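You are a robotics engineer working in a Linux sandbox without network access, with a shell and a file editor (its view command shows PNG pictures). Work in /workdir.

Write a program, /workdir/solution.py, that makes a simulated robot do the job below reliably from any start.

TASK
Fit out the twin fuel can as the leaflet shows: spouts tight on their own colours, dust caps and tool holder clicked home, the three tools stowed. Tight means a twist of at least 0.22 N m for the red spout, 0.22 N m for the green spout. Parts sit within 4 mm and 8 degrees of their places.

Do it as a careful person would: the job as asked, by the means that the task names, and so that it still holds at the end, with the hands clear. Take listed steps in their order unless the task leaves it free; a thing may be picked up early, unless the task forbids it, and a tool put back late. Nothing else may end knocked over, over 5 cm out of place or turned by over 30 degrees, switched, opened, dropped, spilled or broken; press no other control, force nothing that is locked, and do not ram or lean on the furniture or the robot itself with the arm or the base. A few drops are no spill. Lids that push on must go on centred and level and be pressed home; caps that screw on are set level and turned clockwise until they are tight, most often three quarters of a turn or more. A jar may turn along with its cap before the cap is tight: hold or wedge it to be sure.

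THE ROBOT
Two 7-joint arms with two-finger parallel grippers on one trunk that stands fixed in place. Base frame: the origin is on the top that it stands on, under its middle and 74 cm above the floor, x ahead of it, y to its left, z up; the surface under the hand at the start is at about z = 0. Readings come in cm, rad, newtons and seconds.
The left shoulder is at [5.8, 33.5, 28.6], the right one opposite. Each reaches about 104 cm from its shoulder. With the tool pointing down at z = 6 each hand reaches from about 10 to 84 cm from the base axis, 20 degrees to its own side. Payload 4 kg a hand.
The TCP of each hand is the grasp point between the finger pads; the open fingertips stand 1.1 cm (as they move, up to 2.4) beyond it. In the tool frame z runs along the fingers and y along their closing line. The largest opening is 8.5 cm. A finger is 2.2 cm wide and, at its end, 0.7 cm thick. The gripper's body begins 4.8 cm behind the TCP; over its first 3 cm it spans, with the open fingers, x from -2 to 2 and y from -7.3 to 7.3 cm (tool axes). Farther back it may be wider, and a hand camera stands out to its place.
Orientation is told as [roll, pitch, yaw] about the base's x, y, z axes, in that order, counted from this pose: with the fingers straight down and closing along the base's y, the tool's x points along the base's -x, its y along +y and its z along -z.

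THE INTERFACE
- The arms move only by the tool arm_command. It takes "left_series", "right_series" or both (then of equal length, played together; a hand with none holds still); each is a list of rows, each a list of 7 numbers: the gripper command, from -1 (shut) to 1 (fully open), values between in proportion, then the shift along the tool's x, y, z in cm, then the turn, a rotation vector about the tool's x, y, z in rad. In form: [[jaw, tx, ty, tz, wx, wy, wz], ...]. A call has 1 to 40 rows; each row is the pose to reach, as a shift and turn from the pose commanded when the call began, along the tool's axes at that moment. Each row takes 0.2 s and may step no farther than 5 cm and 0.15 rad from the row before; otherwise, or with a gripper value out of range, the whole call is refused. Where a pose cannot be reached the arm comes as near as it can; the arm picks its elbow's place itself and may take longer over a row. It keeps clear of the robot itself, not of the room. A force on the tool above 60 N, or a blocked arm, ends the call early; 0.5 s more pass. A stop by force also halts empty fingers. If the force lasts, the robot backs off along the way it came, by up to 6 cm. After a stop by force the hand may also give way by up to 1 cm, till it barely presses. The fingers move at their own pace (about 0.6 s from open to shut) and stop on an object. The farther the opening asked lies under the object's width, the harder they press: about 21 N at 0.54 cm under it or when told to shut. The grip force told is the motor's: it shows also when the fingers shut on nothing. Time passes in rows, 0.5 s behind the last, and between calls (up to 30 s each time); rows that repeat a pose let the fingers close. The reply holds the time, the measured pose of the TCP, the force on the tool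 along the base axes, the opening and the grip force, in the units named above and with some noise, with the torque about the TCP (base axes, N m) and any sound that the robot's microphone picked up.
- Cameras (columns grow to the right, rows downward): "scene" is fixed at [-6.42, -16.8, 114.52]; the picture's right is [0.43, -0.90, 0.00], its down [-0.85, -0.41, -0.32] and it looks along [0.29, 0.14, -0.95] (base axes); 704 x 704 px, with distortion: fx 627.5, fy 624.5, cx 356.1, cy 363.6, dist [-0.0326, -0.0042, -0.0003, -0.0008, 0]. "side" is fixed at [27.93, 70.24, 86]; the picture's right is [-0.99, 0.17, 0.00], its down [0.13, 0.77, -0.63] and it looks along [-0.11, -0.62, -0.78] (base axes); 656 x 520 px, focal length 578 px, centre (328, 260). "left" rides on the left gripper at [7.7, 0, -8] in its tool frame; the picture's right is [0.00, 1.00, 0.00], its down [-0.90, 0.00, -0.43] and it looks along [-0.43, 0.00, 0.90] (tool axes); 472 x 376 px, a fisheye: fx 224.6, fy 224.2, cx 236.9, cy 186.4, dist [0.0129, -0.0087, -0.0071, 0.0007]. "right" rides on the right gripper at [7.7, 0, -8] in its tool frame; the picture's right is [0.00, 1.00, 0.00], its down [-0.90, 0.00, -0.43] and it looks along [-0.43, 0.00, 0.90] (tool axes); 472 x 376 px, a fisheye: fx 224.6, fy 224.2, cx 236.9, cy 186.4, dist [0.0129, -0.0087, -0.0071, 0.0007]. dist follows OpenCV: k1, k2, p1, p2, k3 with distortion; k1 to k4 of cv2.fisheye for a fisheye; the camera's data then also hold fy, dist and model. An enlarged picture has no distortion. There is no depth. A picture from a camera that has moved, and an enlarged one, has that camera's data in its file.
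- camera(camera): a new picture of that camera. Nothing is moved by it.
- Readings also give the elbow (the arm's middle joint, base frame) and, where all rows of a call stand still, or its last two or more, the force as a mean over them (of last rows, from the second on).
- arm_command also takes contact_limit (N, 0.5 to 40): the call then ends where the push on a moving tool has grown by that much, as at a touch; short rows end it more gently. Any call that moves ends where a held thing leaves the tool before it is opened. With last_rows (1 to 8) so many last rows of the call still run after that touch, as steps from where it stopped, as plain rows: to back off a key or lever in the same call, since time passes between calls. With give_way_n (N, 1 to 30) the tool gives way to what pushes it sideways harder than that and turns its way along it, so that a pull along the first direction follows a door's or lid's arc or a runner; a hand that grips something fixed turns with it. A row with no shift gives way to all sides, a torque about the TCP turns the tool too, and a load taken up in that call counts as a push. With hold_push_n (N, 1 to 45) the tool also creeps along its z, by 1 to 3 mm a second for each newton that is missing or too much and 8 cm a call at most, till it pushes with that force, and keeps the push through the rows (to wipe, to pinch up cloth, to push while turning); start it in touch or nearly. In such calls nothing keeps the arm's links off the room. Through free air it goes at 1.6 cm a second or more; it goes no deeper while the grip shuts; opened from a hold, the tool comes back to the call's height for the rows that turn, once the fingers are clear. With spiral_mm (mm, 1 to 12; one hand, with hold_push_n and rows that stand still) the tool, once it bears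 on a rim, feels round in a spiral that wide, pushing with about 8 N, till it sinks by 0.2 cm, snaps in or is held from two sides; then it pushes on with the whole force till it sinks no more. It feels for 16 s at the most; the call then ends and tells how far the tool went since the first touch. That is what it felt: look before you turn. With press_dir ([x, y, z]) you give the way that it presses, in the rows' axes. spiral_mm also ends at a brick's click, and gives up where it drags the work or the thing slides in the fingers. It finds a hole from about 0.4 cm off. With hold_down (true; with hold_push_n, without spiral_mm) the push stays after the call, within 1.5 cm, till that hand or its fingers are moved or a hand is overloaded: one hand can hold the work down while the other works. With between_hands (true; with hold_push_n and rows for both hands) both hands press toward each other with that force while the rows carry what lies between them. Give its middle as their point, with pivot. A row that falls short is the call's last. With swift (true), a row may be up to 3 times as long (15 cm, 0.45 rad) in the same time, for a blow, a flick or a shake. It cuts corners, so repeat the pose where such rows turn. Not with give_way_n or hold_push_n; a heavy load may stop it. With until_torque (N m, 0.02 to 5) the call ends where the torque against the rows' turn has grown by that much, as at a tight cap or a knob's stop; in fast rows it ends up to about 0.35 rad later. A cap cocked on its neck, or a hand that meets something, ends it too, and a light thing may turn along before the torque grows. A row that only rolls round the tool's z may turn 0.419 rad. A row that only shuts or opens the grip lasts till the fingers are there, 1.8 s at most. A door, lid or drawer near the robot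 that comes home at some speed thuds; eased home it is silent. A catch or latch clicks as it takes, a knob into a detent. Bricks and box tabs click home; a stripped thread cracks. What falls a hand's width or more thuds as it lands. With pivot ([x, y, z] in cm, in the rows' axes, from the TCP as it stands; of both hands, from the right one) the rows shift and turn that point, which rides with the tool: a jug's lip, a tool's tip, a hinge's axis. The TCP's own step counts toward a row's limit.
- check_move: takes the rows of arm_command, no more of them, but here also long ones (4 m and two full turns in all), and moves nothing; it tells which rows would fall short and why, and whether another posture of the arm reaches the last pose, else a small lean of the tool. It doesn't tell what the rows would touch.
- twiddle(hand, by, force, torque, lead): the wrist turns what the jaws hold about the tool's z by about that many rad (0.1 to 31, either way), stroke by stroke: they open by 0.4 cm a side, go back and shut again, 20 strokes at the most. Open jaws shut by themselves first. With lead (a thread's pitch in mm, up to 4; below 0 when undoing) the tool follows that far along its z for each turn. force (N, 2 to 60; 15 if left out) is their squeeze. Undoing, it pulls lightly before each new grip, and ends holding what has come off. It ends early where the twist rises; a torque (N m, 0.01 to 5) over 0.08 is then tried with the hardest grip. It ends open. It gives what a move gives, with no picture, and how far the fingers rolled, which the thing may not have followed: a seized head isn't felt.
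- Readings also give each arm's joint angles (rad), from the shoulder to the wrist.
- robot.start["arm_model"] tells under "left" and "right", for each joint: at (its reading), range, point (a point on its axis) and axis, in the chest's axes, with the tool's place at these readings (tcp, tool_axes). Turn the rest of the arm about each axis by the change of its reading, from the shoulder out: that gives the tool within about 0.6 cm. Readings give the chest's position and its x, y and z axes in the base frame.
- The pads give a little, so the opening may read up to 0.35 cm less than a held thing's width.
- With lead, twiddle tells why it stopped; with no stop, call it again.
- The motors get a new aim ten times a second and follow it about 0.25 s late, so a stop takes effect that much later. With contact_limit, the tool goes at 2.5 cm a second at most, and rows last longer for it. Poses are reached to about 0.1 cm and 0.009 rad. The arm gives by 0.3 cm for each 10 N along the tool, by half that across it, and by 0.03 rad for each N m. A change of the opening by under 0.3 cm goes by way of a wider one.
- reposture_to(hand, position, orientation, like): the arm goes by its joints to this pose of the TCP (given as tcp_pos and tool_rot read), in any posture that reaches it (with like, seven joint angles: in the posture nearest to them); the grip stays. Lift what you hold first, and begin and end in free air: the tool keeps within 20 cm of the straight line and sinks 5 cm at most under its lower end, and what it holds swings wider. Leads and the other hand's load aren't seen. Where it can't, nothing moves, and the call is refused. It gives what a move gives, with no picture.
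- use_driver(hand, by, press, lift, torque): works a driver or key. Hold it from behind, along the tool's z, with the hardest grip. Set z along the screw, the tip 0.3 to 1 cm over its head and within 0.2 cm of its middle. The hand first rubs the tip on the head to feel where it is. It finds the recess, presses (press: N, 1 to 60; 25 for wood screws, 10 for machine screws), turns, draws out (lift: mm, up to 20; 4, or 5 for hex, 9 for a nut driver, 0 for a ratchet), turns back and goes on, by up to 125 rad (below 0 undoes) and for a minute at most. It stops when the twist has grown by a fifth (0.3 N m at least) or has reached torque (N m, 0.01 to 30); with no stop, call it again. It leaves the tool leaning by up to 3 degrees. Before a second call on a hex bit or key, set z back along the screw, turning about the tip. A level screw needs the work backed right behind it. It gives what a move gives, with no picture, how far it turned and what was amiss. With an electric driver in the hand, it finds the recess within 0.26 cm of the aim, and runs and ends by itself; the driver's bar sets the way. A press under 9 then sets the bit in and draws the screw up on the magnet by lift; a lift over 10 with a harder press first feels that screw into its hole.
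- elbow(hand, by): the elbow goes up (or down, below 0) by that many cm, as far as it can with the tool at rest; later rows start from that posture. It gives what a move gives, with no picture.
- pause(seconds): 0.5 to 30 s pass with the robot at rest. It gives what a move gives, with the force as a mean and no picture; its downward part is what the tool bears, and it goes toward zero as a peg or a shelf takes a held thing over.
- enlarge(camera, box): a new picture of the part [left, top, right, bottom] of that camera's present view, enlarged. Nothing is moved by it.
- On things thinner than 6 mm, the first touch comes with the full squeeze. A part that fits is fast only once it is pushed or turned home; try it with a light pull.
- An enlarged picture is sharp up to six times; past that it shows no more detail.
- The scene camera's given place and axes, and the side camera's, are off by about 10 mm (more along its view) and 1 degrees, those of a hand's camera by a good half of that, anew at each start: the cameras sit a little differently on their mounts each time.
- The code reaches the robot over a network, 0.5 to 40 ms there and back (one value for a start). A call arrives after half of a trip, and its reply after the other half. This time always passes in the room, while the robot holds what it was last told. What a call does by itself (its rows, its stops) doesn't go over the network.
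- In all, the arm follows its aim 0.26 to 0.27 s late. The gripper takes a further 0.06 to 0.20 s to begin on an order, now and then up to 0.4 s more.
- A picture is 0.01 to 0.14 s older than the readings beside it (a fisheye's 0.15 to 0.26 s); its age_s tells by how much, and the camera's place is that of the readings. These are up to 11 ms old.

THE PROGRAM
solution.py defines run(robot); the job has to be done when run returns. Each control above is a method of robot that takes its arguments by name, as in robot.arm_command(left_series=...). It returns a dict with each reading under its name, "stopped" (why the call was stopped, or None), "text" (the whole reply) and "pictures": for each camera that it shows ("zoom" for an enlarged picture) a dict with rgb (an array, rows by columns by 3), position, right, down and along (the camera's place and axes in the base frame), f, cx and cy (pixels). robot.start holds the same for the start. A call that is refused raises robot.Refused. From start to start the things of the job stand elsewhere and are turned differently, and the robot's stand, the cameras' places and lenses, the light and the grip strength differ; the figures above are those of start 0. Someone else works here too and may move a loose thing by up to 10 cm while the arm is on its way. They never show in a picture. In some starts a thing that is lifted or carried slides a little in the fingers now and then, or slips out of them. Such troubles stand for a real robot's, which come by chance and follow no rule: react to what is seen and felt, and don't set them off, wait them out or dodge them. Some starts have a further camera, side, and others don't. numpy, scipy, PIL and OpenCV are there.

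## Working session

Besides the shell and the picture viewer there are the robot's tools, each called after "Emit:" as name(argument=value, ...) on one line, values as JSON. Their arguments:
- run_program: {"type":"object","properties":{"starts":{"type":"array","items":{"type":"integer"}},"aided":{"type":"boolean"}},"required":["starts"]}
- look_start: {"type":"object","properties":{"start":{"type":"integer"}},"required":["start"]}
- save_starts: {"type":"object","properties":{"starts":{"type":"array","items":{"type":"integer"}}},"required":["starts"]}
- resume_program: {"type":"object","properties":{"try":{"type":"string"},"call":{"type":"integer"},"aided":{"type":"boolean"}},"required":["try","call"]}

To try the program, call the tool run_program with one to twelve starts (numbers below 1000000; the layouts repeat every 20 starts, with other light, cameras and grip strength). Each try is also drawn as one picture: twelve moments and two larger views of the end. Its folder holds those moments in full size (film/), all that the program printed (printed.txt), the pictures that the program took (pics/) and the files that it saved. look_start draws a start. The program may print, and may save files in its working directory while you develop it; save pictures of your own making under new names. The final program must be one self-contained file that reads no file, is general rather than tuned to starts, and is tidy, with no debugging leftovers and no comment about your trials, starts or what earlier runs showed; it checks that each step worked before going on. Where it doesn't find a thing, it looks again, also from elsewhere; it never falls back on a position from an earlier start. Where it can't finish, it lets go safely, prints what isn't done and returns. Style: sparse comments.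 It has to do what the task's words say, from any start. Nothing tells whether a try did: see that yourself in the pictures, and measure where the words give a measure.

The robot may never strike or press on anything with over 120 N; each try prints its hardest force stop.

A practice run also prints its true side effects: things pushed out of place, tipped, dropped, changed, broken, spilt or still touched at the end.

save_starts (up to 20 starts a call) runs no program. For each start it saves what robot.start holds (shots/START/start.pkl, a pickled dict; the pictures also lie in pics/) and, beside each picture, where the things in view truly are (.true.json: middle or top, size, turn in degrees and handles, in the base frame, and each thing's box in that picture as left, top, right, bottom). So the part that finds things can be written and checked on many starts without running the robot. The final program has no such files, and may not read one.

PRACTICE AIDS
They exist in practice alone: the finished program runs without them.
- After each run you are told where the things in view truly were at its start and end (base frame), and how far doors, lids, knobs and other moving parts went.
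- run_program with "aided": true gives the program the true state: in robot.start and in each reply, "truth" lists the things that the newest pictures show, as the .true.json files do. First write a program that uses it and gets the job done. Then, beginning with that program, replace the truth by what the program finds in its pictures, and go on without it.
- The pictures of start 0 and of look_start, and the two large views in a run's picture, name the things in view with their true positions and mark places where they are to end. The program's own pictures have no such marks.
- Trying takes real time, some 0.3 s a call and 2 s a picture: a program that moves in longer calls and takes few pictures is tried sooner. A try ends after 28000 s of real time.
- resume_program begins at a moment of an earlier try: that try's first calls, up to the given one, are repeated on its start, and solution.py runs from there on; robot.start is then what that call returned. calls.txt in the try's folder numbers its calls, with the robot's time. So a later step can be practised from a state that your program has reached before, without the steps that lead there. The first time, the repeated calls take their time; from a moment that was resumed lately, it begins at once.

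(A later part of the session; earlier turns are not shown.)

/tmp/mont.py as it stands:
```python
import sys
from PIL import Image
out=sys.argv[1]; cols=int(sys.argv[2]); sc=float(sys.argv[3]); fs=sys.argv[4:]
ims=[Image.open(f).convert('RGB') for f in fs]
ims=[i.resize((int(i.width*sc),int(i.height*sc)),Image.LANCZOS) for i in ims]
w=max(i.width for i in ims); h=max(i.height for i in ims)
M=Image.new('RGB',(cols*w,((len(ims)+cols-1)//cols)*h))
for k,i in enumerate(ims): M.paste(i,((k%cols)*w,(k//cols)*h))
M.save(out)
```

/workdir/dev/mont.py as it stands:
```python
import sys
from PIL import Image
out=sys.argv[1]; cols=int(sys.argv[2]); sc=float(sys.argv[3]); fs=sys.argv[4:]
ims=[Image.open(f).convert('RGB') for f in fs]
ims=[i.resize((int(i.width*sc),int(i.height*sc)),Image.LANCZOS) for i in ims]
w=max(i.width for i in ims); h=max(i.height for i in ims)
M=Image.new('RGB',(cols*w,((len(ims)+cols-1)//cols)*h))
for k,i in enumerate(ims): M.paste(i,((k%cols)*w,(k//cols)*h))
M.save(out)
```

View /workdir/runs/031_start85/film.png

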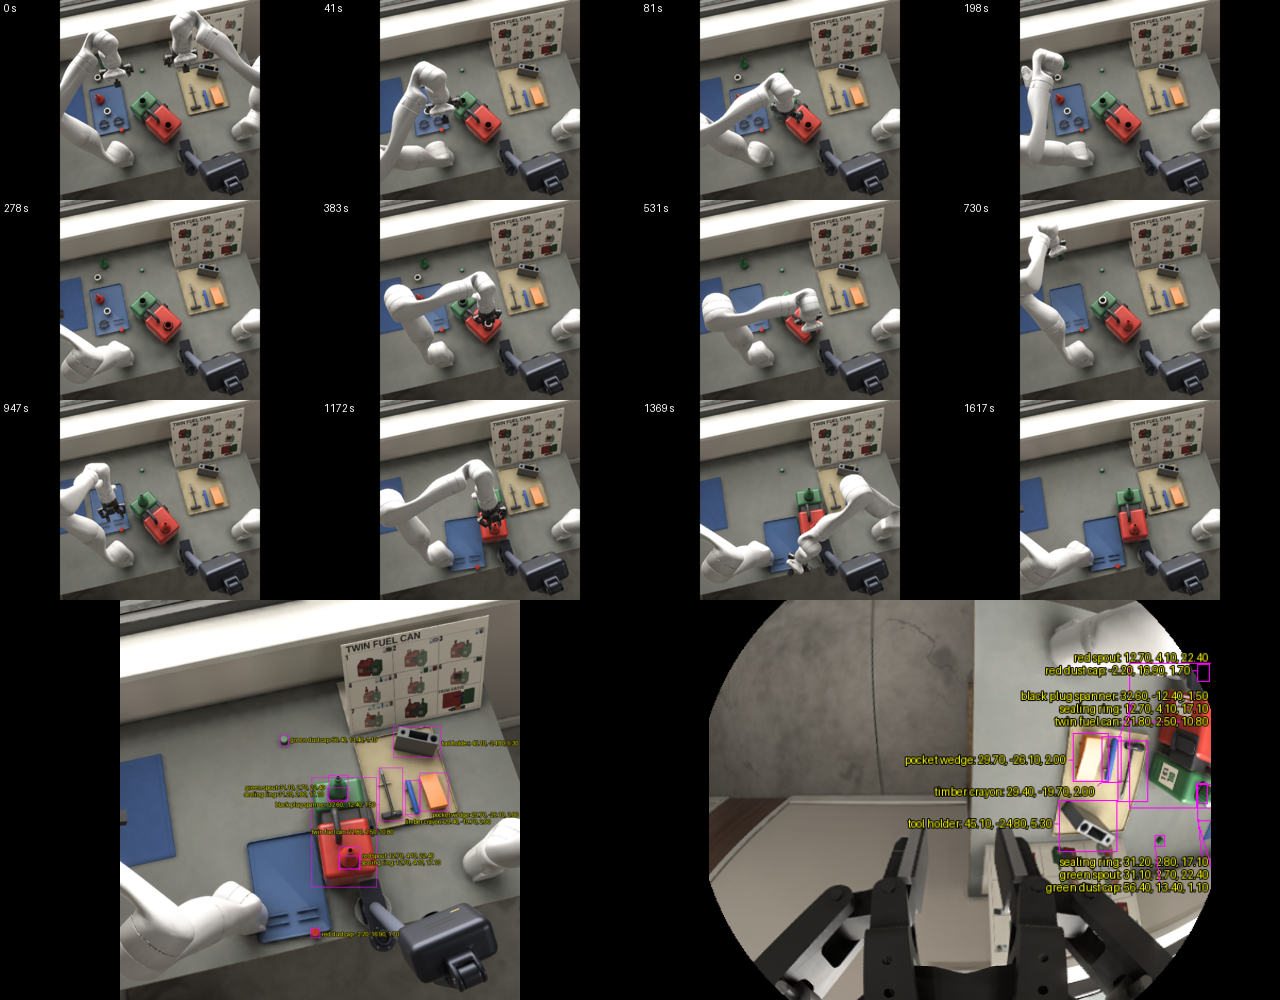

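```bash
cd /workdir && show(){ awk "/install $2/{f=1} f" runs/031_start$1/log.txt | grep -v -E "SNAP|^ *[0-9]+ +[0-9]+ +[0-9]+ +(locate|fetch|install)|!! (install|grasp)" | cut -c1-6,17-200 | head -$3; echo; }; grep -E "identify wedge" runs/031_start82/log.txt | cut -c1-100; show 82 wedge 44
```

```text
  80  158  606   identify wedge True [ 29.52 -34.09   1.93]
 781 1257 2891     identify wedge True [ 28.   -34.09   2.03]
 811 1350 3020     identify wedge True [ 27.33 -34.08   2.04]
 847 1435 3134     identify wedge True [ 29.52 -34.09   1.96]
 878 1529 3238     identify wedge True [ 27.96 -34.07   2.05]
 907 1620 3343     identify wedge True [ 28.84 -34.08   2.03]
 750 1  inspect wedge
 757 1    fit171 wedge v2 sup 0.86 n 410 mid [ 29.51 -34.14   2.07] tilt 84.0 x -92 z 178 moved 0.15 err [0.01 0.06 0.07] true tilt 84 yaw -92.0
 757 1    fit172 wedge v2 sup 0.67 n 401 mid [ 29.43 -34.13   2.09] tilt 107.5 x 88 z -2 moved 0.07 err [-0.07  0.07  0.09] true tilt 84 yaw -92.0
 757 1    fit173 wedge v2 sup 0.37 n 442 mid [ 29.37 -34.78   2.37] tilt 87.5 x 91 z 1 moved 0.19 err [-0.13 -0.58  0.37] true tilt 84 yaw -92.0
 757 1  choose left lean -75 w 5.18 open 7.18 cost 0.7
 766 1   fit174 wedge v1 sup 0.51 n 148 mid [ 29.48 -34.15   2.07] tilt 84.0 x -92 z 178 moved 0.03 err [-0.02  0.05  0.07] true tilt 84 yaw -92.0
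 766 1  confirm FAILED wedge
 766 1  !! fetch the wedge is not where it was
 766 1  seek wedge
 781 1    fit175 wedge v4 sup 0.70 n 902 mid [ 28.   -34.09   2.03] tilt 85.8 x -92 z 178 moved 0.50 err [-1.5   0.11  0.03] true tilt 84 yaw -92.0
 781 1    fit176 wedge v4 sup 0.50 n 822 mid [ 29.06 -36.62   4.2 ] tilt 88.1 x -174 z 171 moved 0.90 err [-0.44 -2.42  2.2 ] true tilt 84 yaw -92.0
 781 1    fit177 wedge v4 sup 0.49 n 602 mid [ 23.36 -31.73   1.97] tilt 88.9 x -18 z -86 moved 0.87 err [-6.14  2.47 -0.03] true tilt 84 yaw -92.0
 781 1   identify wedge True [ 28.   -34.09   2.03]
 781 1   inspect wedge
 787 1     fit178 wedge v2 sup 0.71 n 409 mid [ 29.08 -34.16   2.08] tilt 84.2 x -92 z 178 moved 0.09 err [-0.42  0.04  0.08] true tilt 84 yaw -92.0
 787 1     fit179 wedge v2 sup 0.74 n 400 mid [ 29.49 -34.17   2.03] tilt 107.1 x 88 z -2 moved 0.12 err [-0.01  0.03  0.03] true tilt 84 yaw -92.0
 787 1     fit180 wedge v2 sup 0.38 n 437 mid [ 29.36 -34.18   2.02] tilt 84.7 x 88 z -2 moved 0.18 err [-0.14  0.02  0.02] true tilt 84 yaw -92.0
 787 1  choose left lean -75 w 5.18 open 7.18 cost 0.8
 796 1   fit181 wedge v1 sup 0.58 n 147 mid [ 29.46 -34.14   2.08] tilt 84.2 x -92 z 178 moved 0.08 err [-0.04  0.06  0.08] true tilt 84 yaw -92.0
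 796 1  confirm FAILED wedge
 796 1  !! fetch the wedge is not where it was
 796 1  seek wedge
 811 1    fit182 wedge v4 sup 0.72 n 891 mid [ 27.33 -34.08   2.04] tilt 91.9 x -92 z 178 moved 0.49 err [-2.17  0.12  0.04] true tilt 84 yaw -92.0
 811 1    fit183 wedge v4 sup 0.50 n 610 mid [ 29.48 -37.     2.57] tilt 91.7 x 57 z 172 moved 0.30 err [-0.02 -2.8   0.57] true tilt 84 yaw -92.0
 811 1    fit184 wedge v4 sup 0.42 n 604 mid [ 23.4  -31.54   2.26] tilt 92.2 x 42 z -87 moved 0.62 err [-6.1   2.66  0.26] true tilt 84 yaw -92.0
 811 1   identify wedge True [ 27.33 -34.08   2.04]
 811 1   inspect wedge
 817 1     fit185 wedge v2 sup 0.52 n 434 mid [ 28.15 -34.1    2.28] tilt 86.1 x -92 z 178 moved 0.07 err [-1.35  0.1   0.28] true tilt 84 yaw -92.0
 817 1     fit186 wedge v2 sup 0.55 n 414 mid [ 27.81 -34.11   2.33] tilt 105.9 x 88 z -2 moved 0.07 err [-1.69  0.09  0.33] true tilt 84 yaw -92.0
 817 1     fit187 wedge v2 sup 0.30 n 442 mid [ 28.68 -33.61   2.6 ] tilt 85.3 x 84 z -6 moved 0.12 err [-0.82  0.59  0.6 ] true tilt 84 yaw -92.0
 817 1    confirm FAILED wedge
 847 1    fit188 wedge v9 sup 0.87 n 1057 mid [ 29.52 -34.09   1.96] tilt 84.2 x -92 z 178 moved 0.46 err [ 0.02  0.11 -0.04] true tilt 84 yaw -92.0
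 847 1    fit189 wedge v9 sup 0.43 n 811 mid [ 29.55 -36.38   3.98] tilt 86.6 x -137 z 171 moved 0.92 err [ 0.05 -2.18  1.98] true tilt 84 yaw -92.0
 847 1   identify wedge True [ 29.52 -34.09   1.96]
 847 1   inspect wedge
 855 1     fit190 wedge v2 sup 0.89 n 410 mid [ 29.57 -34.15   2.11] tilt 84.3 x -92 z 178 moved 0.16 err [0.07 0.05 0.11] true tilt 84 yaw -92.0
 855 1     fit191 wedge v2 sup 0.68 n 403 mid [ 29.44 -34.14   2.13] tilt 107.2 x 88 z -2 moved 0.02 err [-0.06  0.06  0.13] true tilt 84 yaw -92.0
 855 1     fit192 wedge v2 sup 0.34 n 442 mid [ 29.3  -34.72   2.51] tilt 86.0 x 93 z 3 moved 0.20 err [-0.2  -0.52  0.51] true tilt 84 yaw -92.0
 855 1  choose left lean -75 w 5.18 open 7.18 cost 0.7
 863 1   fit193 wedge v1 sup 0.54 n 148 mid [ 29.46 -34.12   2.11] tilt 84.3 x -92 z 178 moved 0.11 err [-0.04  0.08  0.11] true tilt 84 yaw -92.0
 863 1  confirm FAILED wedge
 863 1  !! fetch the wedge is not where it was
 863 1  seek wedge
 878 1    fit194 wedge v4 sup 0.70 n 904 mid [ 27.96 -34.07   2.05] tilt 86.2 x -92 z 178 moved 0.51 err [-1.54  0.13  0.05] true tilt 84 yaw -92.0
```

```bash
cd /workdir && grep -H -B1 "confirm FAILED" runs/031_start*/log.txt | grep fit | cut -c15-16,26-30,41-190; python dev/mont.py /tmp/m.png 4 0.9 $(grep -H -B1 "confirm FAILED" runs/031_start{82,98,88,99,84}/log.txt | grep -E "fit[0-9]+ .* v1 " | sed -E 's#(runs/[^/]*)/log.txt.*fit([0-9]+) .*#\1/fits/\2.jpg#')
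```

```text
82 766     fit174 wedge v1 sup 0.51 n 148 mid [ 29.48 -34.15   2.07] tilt 84.0 x -92 z 178 moved 0.03 err [-0.02  0.05  0.07] true tilt 84 yaw -92.0
82 796     fit181 wedge v1 sup 0.58 n 147 mid [ 29.46 -34.14   2.08] tilt 84.2 x -92 z 178 moved 0.08 err [-0.04  0.06  0.08] true tilt 84 yaw -92.0
82 817       fit187 wedge v2 sup 0.30 n 442 mid [ 28.68 -33.61   2.6 ] tilt 85.3 x 84 z -6 moved 0.12 err [-0.82  0.59  0.6 ] true tilt 84 yaw -92.0
82 863     fit193 wedge v1 sup 0.54 n 148 mid [ 29.46 -34.12   2.11] tilt 84.3 x -92 z 178 moved 0.11 err [-0.04  0.08  0.11] true tilt 84 yaw -92.0
82 892     fit200 wedge v1 sup 0.49 n 147 mid [ 29.46 -34.16   2.11] tilt 84.2 x -92 z 178 moved 0.03 err [-0.04  0.04  0.11] true tilt 84 yaw -92.0
84 275     fit73 strainer of th v1 sup 0.04 n 122 mid [26.58 26.12  1.95] tilt 0.5  moved 0.20 err [-4.02  0.82 -0.25] true tilt 0 yaw -85.0
88 813     fit189 dust cap of th v1 sup 0.11 n 89 mid [53.84 33.69  1.34] tilt 0.2  moved 0.26 err [-1.26  8.09  0.24] true tilt 0 yaw 85.0
98 587     fit131 spout of the g v1 sup 0.54 n 132 mid [21.94 -8.41 22.07] tilt 0.2  moved 0.06 err [-0.06 -0.41 -0.33] true tilt 0 yaw -37.0
98 633     fit141 spout of the g v2 sup 0.59 n 437 mid [22.39 -8.19 22.3 ] tilt 1.4  moved 0.13 err [ 0.29 -0.19 -0.1 ] true tilt 0 yaw -37.0
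98 679     fit151 spout of the g v2 sup 0.58 n 438 mid [22.64 -8.22 22.23] tilt 1.3  moved 0.08 err [ 0.54 -0.22 -0.17] true tilt 0 yaw -36.0
98 928     fit213 wedge v1 sup 0.52 n 171 mid [ 30.17 -35.52   2.15] tilt 84.1 x -88 z -178 moved 0.07 err [-0.03 -0.12  0.15] true tilt 84 yaw -88.0
99 984     fit223 spanner v2 sup 0.59 n 373 mid [21.46 -7.97  1.52] tilt 89.7 x -148 z 122 moved 0.02 err [-0.44  0.03  0.82] true tilt 87 yaw -150.0
```

View /tmp/m.png

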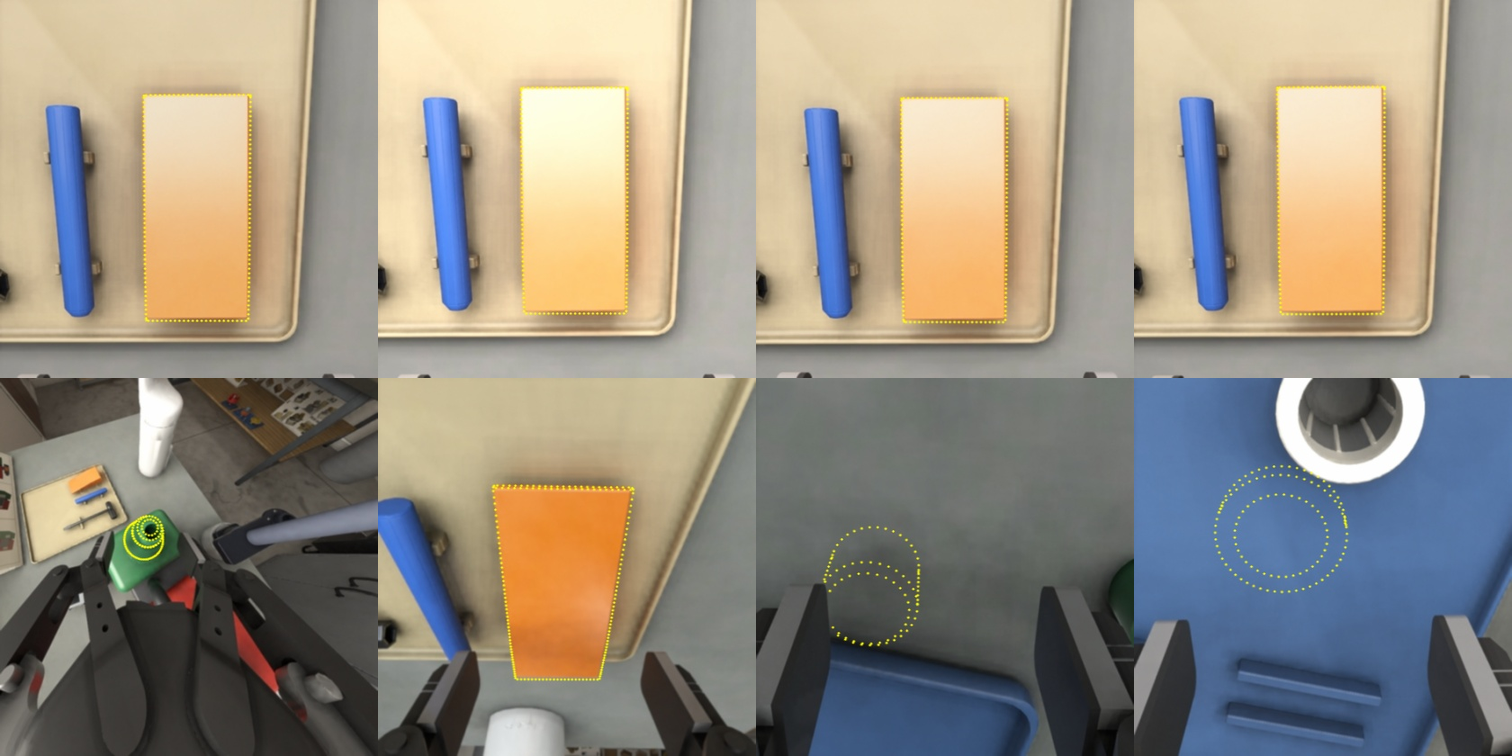

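```bash
cd /workdir && show(){ awk "/$2/{f=1} f" runs/031_start$1/log.txt | grep -v -E "SNAP|^ *[0-9]+ +[0-9]+ +[0-9]+ +(locate|fetch|install)|!! (install|grasp)| roll | arm_command" | cut -c1-6,17-200 | head -$3; echo; }; show 98 "tighten spout of the green" 42;  python dev/mont.py /tmp/m.png 2 0.9 runs/031_start98/fits/{140,141,150,151}.jpg
```

```text
 578   tighten spout of the green side
 584     fit129 spout of the g v1 sup 0.75 n 160 mid [21.97 -7.97 22.28] tilt 0.1  moved 0.09 err [-0.03  0.03 -0.12] true tilt 0 yaw -37.0
 584     fit130 spout of the g v1 sup 0.75 n 160 mid [21.97 -7.97 22.27] tilt 0.1  moved 0.24 err [-0.03  0.03 -0.13] true tilt 0 yaw -37.0
 587     fit131 spout of the g v1 sup 0.54 n 132 mid [21.94 -8.41 22.07] tilt 0.2  moved 0.06 err [-0.06 -0.41 -0.33] true tilt 0 yaw -37.0
 587    confirm FAILED spout of the green side
 587    !! tighten the spout of the green side is not where it was
 587    inspect can
 594      fit132 can v2 sup 0.77 n 1974 mid [19.82  1.02 10.8 ] tilt 0.0 x -82 z 27 moved 0.07 err [-0.15  0.   -0.16] true tilt 0 yaw -82.0
 594    inspect spout of the green side
 603      fit133 spout of the g v2 sup 0.80 n 468 mid [22.   -7.99 22.37] tilt 0.1  moved 0.08 err [ 0.    0.01 -0.03] true tilt 0 yaw -37.0
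 603   sits True [ 0.   -0.01 -0.03] rot [-0.   -0.06  0.  ]
 603   run_down spout of the green side
 608     fit134 spout of the g v1 sup 0.77 n 217 mid [22.03 -8.07 22.29] tilt 0.3  moved 0.34 err [ 0.03 -0.07 -0.11] true tilt 0 yaw -37.0
 608     fit135 spout of the g v1 sup 0.77 n 217 mid [22.03 -8.02 22.36] tilt 0.4  moved 0.08 err [ 0.03 -0.02 -0.04] true tilt 0 yaw -37.0
 611 1   fit136 spout of the g v1 sup 0.78 n 210 mid [22.04 -8.08 22.28] tilt 0.3  moved 0.11 err [ 0.04 -0.08 -0.12] true tilt 0 yaw -37.0
 611 1   fit137 spout of the g v2 sup 0.77 n 436 mid [22.03 -8.05 22.32] tilt 0.4  moved 0.06 err [ 0.03 -0.05 -0.08] true tilt 0 yaw -37.0
 620 1  take r [22.03 -8.07 24.91] tilt 1 F[-0.23 -0.09  0.19] T[0.   0.   0.03] gap 2.34 q7 0.38 held [22.   -8.05 17.32] tilt 0.3 grip 37.1
 625 1  let_go right
 625 1 tighten spout of the green side
 630 1   fit138 spout of the g v1 sup 0.83 n 236 mid [22.2  -8.14 22.5 ] tilt 0.4  moved 0.06 err [ 0.1  -0.14  0.1 ] true tilt 0 yaw -37.0
 630 1   fit139 spout of the g v1 sup 0.83 n 236 mid [22.2  -8.14 22.5 ] tilt 0.5  moved 0.01 err [ 0.1  -0.14  0.1 ] true tilt 0 yaw -37.0
 633 1   fit140 spout of the g v1 sup 0.68 n 201 mid [22.66 -8.32 22.25] tilt 0.5  moved 0.04 err [ 0.56 -0.32 -0.15] true tilt 0 yaw -37.0
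 633 1   fit141 spout of the g v2 sup 0.59 n 437 mid [22.39 -8.19 22.3 ] tilt 1.4  moved 0.13 err [ 0.29 -0.19 -0.1 ] true tilt 0 yaw -37.0
 633 1  confirm FAILED spout of the green side
 633 1  !! tighten the spout of the green side is not where it was
 633 1  inspect can
 641 1    fit142 can v2 sup 0.77 n 1967 mid [19.75  0.98 10.8 ] tilt 0.0 x -81 z 37 moved 0.09 err [-0.12  0.05 -0.45] true tilt 0 yaw -81.0
 641 1  inspect spout of the green side
 650 1    fit143 spout of the g v2 sup 0.79 n 467 mid [22.07 -8.02 22.38] tilt 0.0  moved 0.09 err [-0.03 -0.02 -0.02] true tilt 0 yaw -37.0
 650 1 sits True [ 0.04 -0.03 -0.02] rot [ 0.04 -0.03  0.  ]
 650 1 run_down spout of the green side
 655 1   fit144 spout of the g v1 sup 0.78 n 206 mid [22.1  -8.13 22.21] tilt 0.1  moved 0.43 err [ 0.   -0.13 -0.19] true tilt 0 yaw -37.0
 655 1   fit145 spout of the g v1 sup 0.75 n 208 mid [22.08 -8.08 22.29] tilt 0.4  moved 0.09 err [-0.02 -0.08 -0.11] true tilt 0 yaw -37.0
 658 1   fit146 spout of the g v1 sup 0.79 n 223 mid [22.12 -8.13 22.31] tilt 0.4  moved 0.07 err [ 0.02 -0.13 -0.09] true tilt 0 yaw -37.0
 658 1   fit147 spout of the g v2 sup 0.82 n 441 mid [22.09 -8.07 22.41] tilt 0.1  moved 0.12 err [-0.01 -0.07  0.01] true tilt 0 yaw -37.0
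 666 1  take r [22.07 -8.03 25.05] tilt 1 F[-0.42 -0.1   0.03] T[-0.04  0.    0.06] gap 2.34 q7 0.41 held [22.01 -8.07 17.42] tilt 0.1 grip 37.1
 671 1  let_go right
 671 1 tighten spout of the green side
 676 1   fit148 spout of the g v1 sup 0.83 n 236 mid [22.28 -8.13 22.48] tilt 0.5  moved 0.12 err [ 0.18 -0.13  0.08] true tilt 0 yaw -36.0
 676 1   fit149 spout of the g v1 sup 0.82 n 236 mid [22.28 -8.12 22.48] tilt 0.5  moved 0.01 err [ 0.18 -0.12  0.08] true tilt 0 yaw -36.0
 679 1   fit150 spout of the g v1 sup 0.71 n 201 mid [22.7  -8.28 22.22] tilt 0.8  moved 0.13 err [ 0.6  -0.28 -0.18] true tilt 0 yaw -36.0
 679 1   fit151 spout of the g v2 sup 0.58 n 438 mid [22.64 -8.22 22.23] tilt 1.3  moved 0.08 err [ 0.54 -0.22 -0.17] true tilt 0 yaw -36.0
```

View /tmp/m.png

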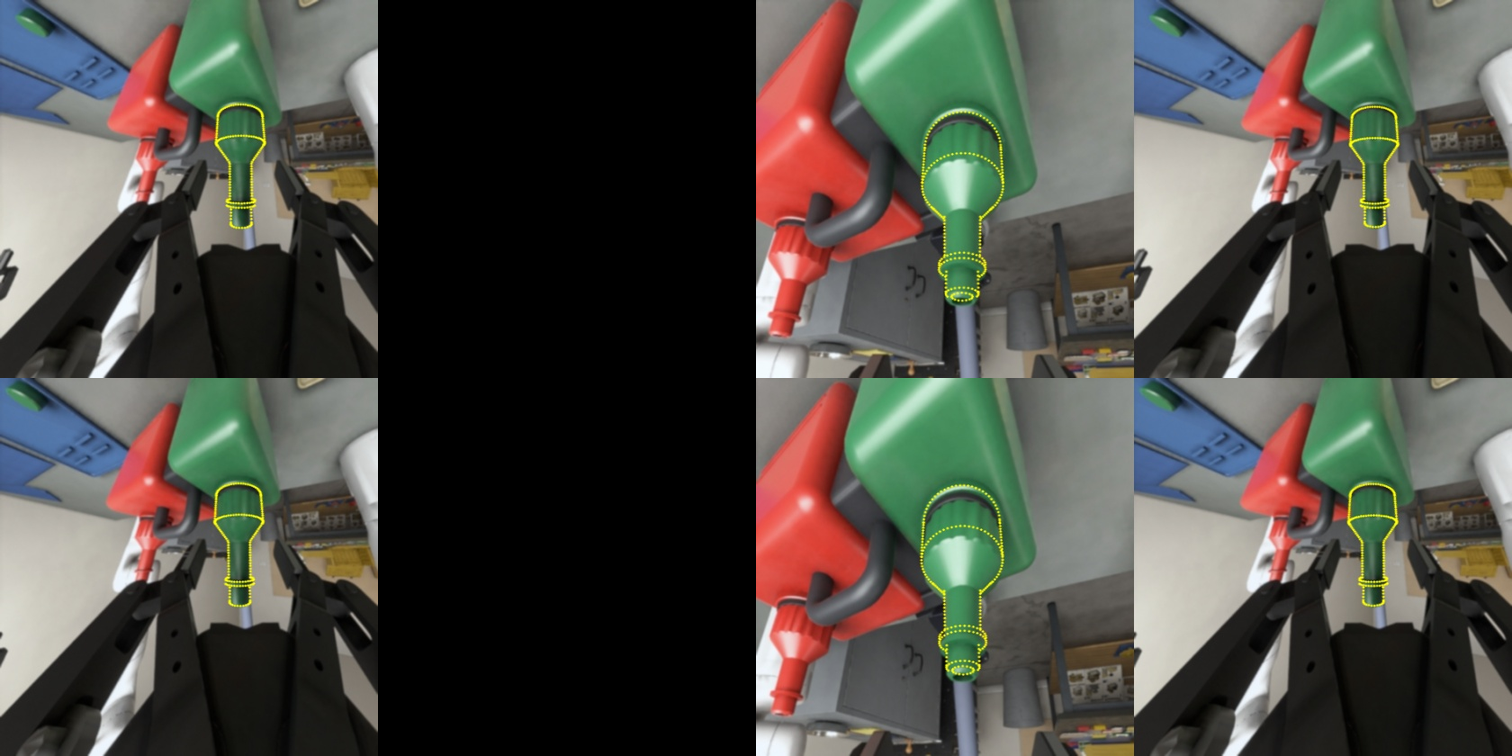

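```bash
cd /workdir && wc -l src/*.py dev/*.py && cat src/10_geometry.py src/30_arms.py
```

```text
   135 src/10_geometry.py
   275 src/20_shapes.py
   163 src/30_arms.py
   356 src/40_vision.py
   235 src/50_hands.py
   147 src/60_plans.py
   294 src/65_scout.py
   654 src/70_job.py
    85 dev/base.py
     5 dev/build.py
   146 dev/debug.py
    10 dev/e1.py
    14 dev/e2.py
    15 dev/e3.py
    18 dev/e4.py
    37 dev/feas.py
    12 dev/feas2.py
     9 dev/feas3.py
    17 dev/ik.py
     5 dev/lib.py
    87 dev/meas.py
    79 dev/mock.py
     9 dev/mont.py
    42 dev/off.py
    63 dev/phys.py
    30 dev/rec.py
     6 dev/recs.py
    14 dev/scan.py
    24 dev/shapefit.py
    19 dev/t1.py
    14 dev/t2.py
     7 dev/t3.py
    13 dev/t4.py
    28 dev/t5.py
    10 dev/t6.py
    30 dev/t7.py
     9 dev/t7s.py
    10 dev/t8.py
    18 dev/t9.py
    12 dev/truth.py
    31 dev/vis.py
    25 dev/world.py
  3212 total
"""Fits out the twin fuel can in the leaflet's order: sealing rings, strainers,
spouts, dust caps, tool holder, tools. Lengths are in cm, poses are 4 x 4."""
import functools
import itertools

import cv2
import numpy as np
from scipy.ndimage import gaussian_filter1d
from scipy.spatial.transform import Rotation

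DOWN = np.diag([-1.0, 1.0, -1.0, 1.0])
STILL = np.eye(4)[None]
inv = np.linalg.inv
norm = np.linalg.norm


class Trouble(Exception):
    """A step did not go as planned."""


class Refusal(Trouble):
    """The robot refused a call."""


class NoWay(Trouble):
    """An arm finds no free way to a posture."""


class Slipped(Trouble):
    """The thing is no longer in the fingers."""


# ---------------------------------------------------------------- geometry

def shift(x=0.0, y=0.0, z=0.0):
    x, y, z = np.broadcast_arrays(x, y, z)
    pose = np.tile(np.eye(4), x.shape + (1, 1))
    pose[..., :3, 3] = np.stack([x, y, z], -1)
    return pose


def turn(axis, angle):
    angle = np.asarray(angle, float)
    i, j = {"x": (1, 2), "y": (2, 0), "z": (0, 1)}[axis]
    pose = np.tile(np.eye(4), angle.shape + (1, 1))
    pose[..., i, i] = pose[..., j, j] = np.cos(angle)
    pose[..., j, i] = np.sin(angle)
    pose[..., i, j] = -np.sin(angle)
    return pose


def turn_about(frame, angle):
    """Turns about the frame's z axis."""
    return frame @ turn("z", angle) @ inv(frame)


def motion(vector):
    """Pose from a shift and a rotation vector, six numbers."""
    vector = np.asarray(vector, float)
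    pose = shift(vector[..., 0], vector[..., 1], vector[..., 2])
    rotation = Rotation.from_rotvec(vector[..., 3:].reshape(-1, 3)).as_matrix()
    pose[..., :3, :3] = rotation.reshape(vector.shape[:-1] + (3, 3))
    return pose


def vector_of(pose):
    return np.r_[pose[:3, 3], Rotation.from_matrix(pose[:3, :3]).as_rotvec()]


def compose(*stacks):
    """Every product of one pose from each stack."""
    return functools.reduce(lambda a, b: (a[:, None] @ b).reshape(-1, 4, 4), stacks)


def carry(pose, points):
    """Points (n, 3) through one pose or a stack of poses."""
    return points @ np.swapaxes(pose[..., :3, :3], -1, -2) + pose[..., None, :3, 3]


def angle_between(a, b):
    return np.arccos(np.clip(np.dot(a, b) / norm(a) / norm(b), -1, 1))


def tilt_of(pose):
    return np.arccos(np.clip(pose[2, 2], -1, 1))


def wrap(angle):
    return (angle + np.pi) % (2 * np.pi) - np.pi


def ring_of(count):
    return np.arange(count) * 2 * np.pi / count


def grid(*axes):
    return np.stack(np.meshgrid(*axes, indexing="ij"), -1).reshape(-1, len(axes))


def span(reach, step):
    count = int(round(reach / step))
    return np.arange(-count, count + 1) * step


def aligned(pose, goal):
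    """The goal's place and z axis, reached from pose by the least turn."""
    axis = np.cross(pose[:3, 2], goal[:3, 2])
    angle = angle_between(pose[:3, 2], goal[:3, 2])
    result = motion(np.r_[0, 0, 0, axis / max(norm(axis), 1e-9) * angle]) @ pose
    result[:3, 3] = goal[:3, 3]
    return result


def block(x, y, z, radius=0.0):
    """A solid: centre, half sizes and the radius of its upright corners."""
    low, high = np.array([x, y, z], float).T
    return np.r_[(low + high) / 2, (high - low) / 2 - [radius, radius, 0], radius]


def post(radius, z, x=0.0, y=0.0):
    return block((x - radius, x + radius), (y - radius, y + radius), z, radius)


def solid_distance(solids, points):
    """Signed distance from points (..., 3) to the nearest of the solids."""
    best = np.full(points.shape[:-1], np.inf)
    for solid in solids:
        x, y, z = np.moveaxis(np.abs(points - solid[:3]) - solid[3:6], -1, 0)
        flat = np.hypot(np.maximum(x, 0), np.maximum(y, 0)) + np.minimum(np.maximum(x, y), 0)
        flat -= solid[6]
        outside = np.hypot(np.maximum(flat, 0), np.maximum(z, 0))
        best = np.minimum(best, outside + np.minimum(np.maximum(flat, z), 0))
    return best


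# ---------------------------------------------------------------- arm model

UPPER_ARM, FOREARM, WRIST = 42.08, 31.43, 30.95
JOINT_LOW = np.array([-3.054, -2.199, -3.054, 0.035, -3.054, -2.042, -3.054])
JOINT_HIGH = np.array([3.054, 2.199, 3.054, 2.531, 3.054, 2.042, 3.054])
SWIVELS = span(1.4, 0.35)
OPEN = 8.5


def spin(axis, angle):
    return turn(axis, angle)[..., :3, :3]


def shoulder_of(side):
    return np.array([6.0, 33.0 * side, 28.57])


def forward(side, joints):
    """Elbow, wrist and tool pose at these joint angles."""
    q = np.moveaxis(joints, -1, 0)
    upper = spin("z", -side * q[0]) @ spin("y", q[1])
    fore = upper @ spin("z", side * q[2]) @ spin("y", q[3])
    elbow = shoulder_of(side) + upper @ [0, 1.18 * side, UPPER_ARM]
    wrist = elbow + fore @ [0, -1.3 * side, FOREARM]
    tool = turn("z", side * q[6] + np.pi)
    tool[..., :3, :3] = fore @ spin("z", side * q[4]) @ spin("y", q[5]) @ tool[..., :3, :3]
    tool[..., :3, 3] = wrist + WRIST * tool[..., :3, 2]
    return elbow, wrist, tool


def postures(side, poses):
    """Joint angles (pose, posture, 7) for each elbow place and branch; nan where too far."""
    aim = (poses[:, :3, 3] - WRIST * poses[:, :3, 2] - shoulder_of(side))[:, None]
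    swivel = SWIVELS[:, None]
    found = []
    for flip in (1, -1):
        wrist = aim
        for _ in range(3):
            reach = norm(wrist, axis=-1, keepdims=True)
            out = wrist / reach
            up = [0, 0, 1] - out * out[..., 2:]
            up /= norm(up, axis=-1, keepdims=True)
            cosine = (reach ** 2 - UPPER_ARM ** 2 - FOREARM ** 2) / (2 * UPPER_ARM * FOREARM)
            bend = np.arccos(np.clip(cosine, -1, 1))
            rise = np.arctan2(FOREARM * np.sin(bend), UPPER_ARM + FOREARM * np.cos(bend))
            link = np.cos(rise) * out + np.sin(rise) * (
                np.cos(swivel) * up + np.sin(swivel) * np.cross(out, up))
            first = np.arctan2(flip * link[..., 1], flip * link[..., 0])
            second = flip * np.arccos(np.clip(link[..., 2], -1, 1))
            upper = spin("z", first) @ spin("y", second)
            rest = np.einsum("...ji,...j->...i", upper, wrist - UPPER_ARM * link)
            third = np.arctan2(rest[..., 1], rest[..., 0])
            fore = upper @ spin("z", third) @ spin("y", bend[..., 0])
            wrist = aim - side * (1.18 * upper[..., 1] - 1.3 * fore[..., 1])
        m = np.swapaxes(fore, -1, -2) @ poses[:, None, :3, :3]
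        for sign in (1, -1):
            found.append(np.stack([
                -side * first, second, side * third, bend[..., 0],
                side * np.arctan2(sign * m[..., 1, 2], sign * m[..., 0, 2]),
                sign * np.arccos(np.clip(m[..., 2, 2], -1, 1)),
                side * np.arctan2(-sign * m[..., 2, 1], sign * m[..., 2, 0])], -1))
    return np.concatenate(found, 1)


def strain(side, joints):
    """How awkward the postures given by postures() are; inf at a joint's limit."""
    slack = np.minimum(joints - JOINT_LOW, JOINT_HIGH - joints)
    slack[..., 3] = np.minimum(slack[..., 3], joints[..., 3] - 0.3)
    cost = 8 * (np.maximum(0.45 - slack, 0) ** 2).sum(-1)
    cost += 4 * np.maximum(0.35 - np.abs(joints[..., 5]), 0) ** 2
    cost += 0.5 * np.tile(side * SWIVELS + 0.25, 4) ** 2
    cost += 0.3 * (joints[..., 1] < 0) + 0.3 * (joints[..., 5] < 0)
    return np.where(slack.min(-1) > 0.08, cost, np.inf)


def fingertip(gap):
    """How far the fingertips stand beyond the TCP."""
    return np.sqrt(32.66 - (gap / 2 - 0.6) ** 2) - 3.28


def finger_balls(gap):
    tip, pad = fingertip(gap), gap / 2
    joint = np.array([0, pad + 2.5, tip - 5.3, 1.4])
    knuckle = np.array([0, 5.7 + 0.8 * gap / OPEN, -6.55 - 2.65 * gap / OPEN, 1.4])
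    balls = [(x, pad + 0.35, tip - 0.35, 0.35) for x in (-0.72, -0.25, 0.25, 0.72)]
    balls += [(x, pad + 0.68, tip - back, 0.68) for x in (-0.45, 0.45) for back in (1.1, 2, 2.9)]
    balls += [(x, pad + 1.0, tip - 4.3, 1.0) for x in (-0.9, 0.9)]
    balls = np.array(balls + [joint, (joint + knuckle) / 2, knuckle])
    return np.vstack([balls, balls * [1, -1, 1, 1]])


PALM_BALLS = np.array([(0, y, -7.0, 2.2) for y in (-2.6, 0, 2.6)])
HOUSING_BALLS = np.array(
    [(0, 0, -10.5, 4.4), (0, 0, -14.5, 4.6), (-4.0, 0, -10.5, 2.8), (8.4, 0, -10.2, 3.0),
     (5.0, 0, -10.8, 2.2), (4.8, -2.5, -15.2, 3.3), (4.8, 2.5, -15.2, 3.3)]
    + [(0, 0, -back, 5.6) for back in (19, 23, 27)])


def gripper_balls(gap):
    return np.vstack([finger_balls(gap), PALM_BALLS, HOUSING_BALLS])


def placed(poses, balls):
    centres = carry(poses, balls[:, :3])
    return np.concatenate([centres, np.broadcast_to(balls[:, 3:], centres.shape[:-1] + (1,))], -1)


def link_balls(start, end, shares, radius):
    centres = start[..., None, :] + np.array(shares)[:, None] * (end - start)[..., None, :]
    return np.concatenate([centres, np.full(centres.shape[:-1] + (1,), radius)], -1)


def arm_balls(side, joints):
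    """Balls over the upper arm and the forearm, and the tool's pose."""
    elbow, wrist, tool = forward(side, joints)
    return (link_balls(shoulder_of(side), elbow, np.linspace(0.4, 1, 6), 6.5),
            link_balls(elbow, wrist, np.linspace(0.15, 1, 7), 6.2), tool)


def gap_between(a, b):
    """Least distance between two sets of balls (..., n, 4) and (..., m, 4)."""
    squares = ((a[..., :, None, :3] ** 2).sum(-1) + (b[..., None, :, :3] ** 2).sum(-1)
               - 2 * a[..., :3] @ np.swapaxes(b[..., :3], -1, -2))
    distance = np.sqrt(np.maximum(squares, 0)) - a[..., :, None, 3] - b[..., None, :, 3]
    return distance.min((-1, -2))


TRUNK = Shape([post(5.2, (0, 5.5)), post(4, (0, 9)), block((-14, 7.8), (-3, 3), (8.5, 11.4)),
               *(post(3, (z, z + 6), 2 - 0.36 * z) for z in range(11, 55, 6)),
               block((-35, -2), (-14, 14), (55, 90)),
               post(5.5, (0, 34), 6, 33), post(5.5, (0, 34), 6, -33)])
TRAVEL_FLOOR = 10.0
UNSEEN = Shape([block((12, 100), (-70, 70), (0, 22)), block((56, 100), (-70, 70), (0, 29)),
                block((65, 100), (-70, 70), (0, 150))])


class Room:
    """What stands where, and how far balls keep from it."""

    def __init__(self):
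        self.trunk = Thing("trunk", TRUNK, pose=np.eye(4))
        self.things = [self.trunk]

    def add(self, *description):
        self.things.append(Thing(*description))
        return self.things[-1]

    def placed(self, without=()):
        return [thing for thing in self.things if thing.pose is not None and thing not in without]

    def clearance(self, balls, without=(), horizon=4.0, floor=0.0):
        centres, radii = balls[..., :3], balls[..., 3]
        x, y, z = np.moveaxis(centres, -1, 0)
        free = np.minimum.reduce([z - floor, x + 30, 85 - np.abs(y)]) - radii
        for thing in self.placed(without):
            shape = thing.shape
            local = (centres - thing.pose[:3, 3]) @ thing.pose[:3, :3]
            outside = np.maximum(shape.low - local, local - shape.high).max(-1)
            near = outside - radii < np.minimum(free, horizon)
            if near.any():
                distance = solid_distance(shape.solids, local[near]) - radii[near]
                free[near] = np.minimum(free[near], distance)
        return np.minimum(free.min(-1), horizon)
```

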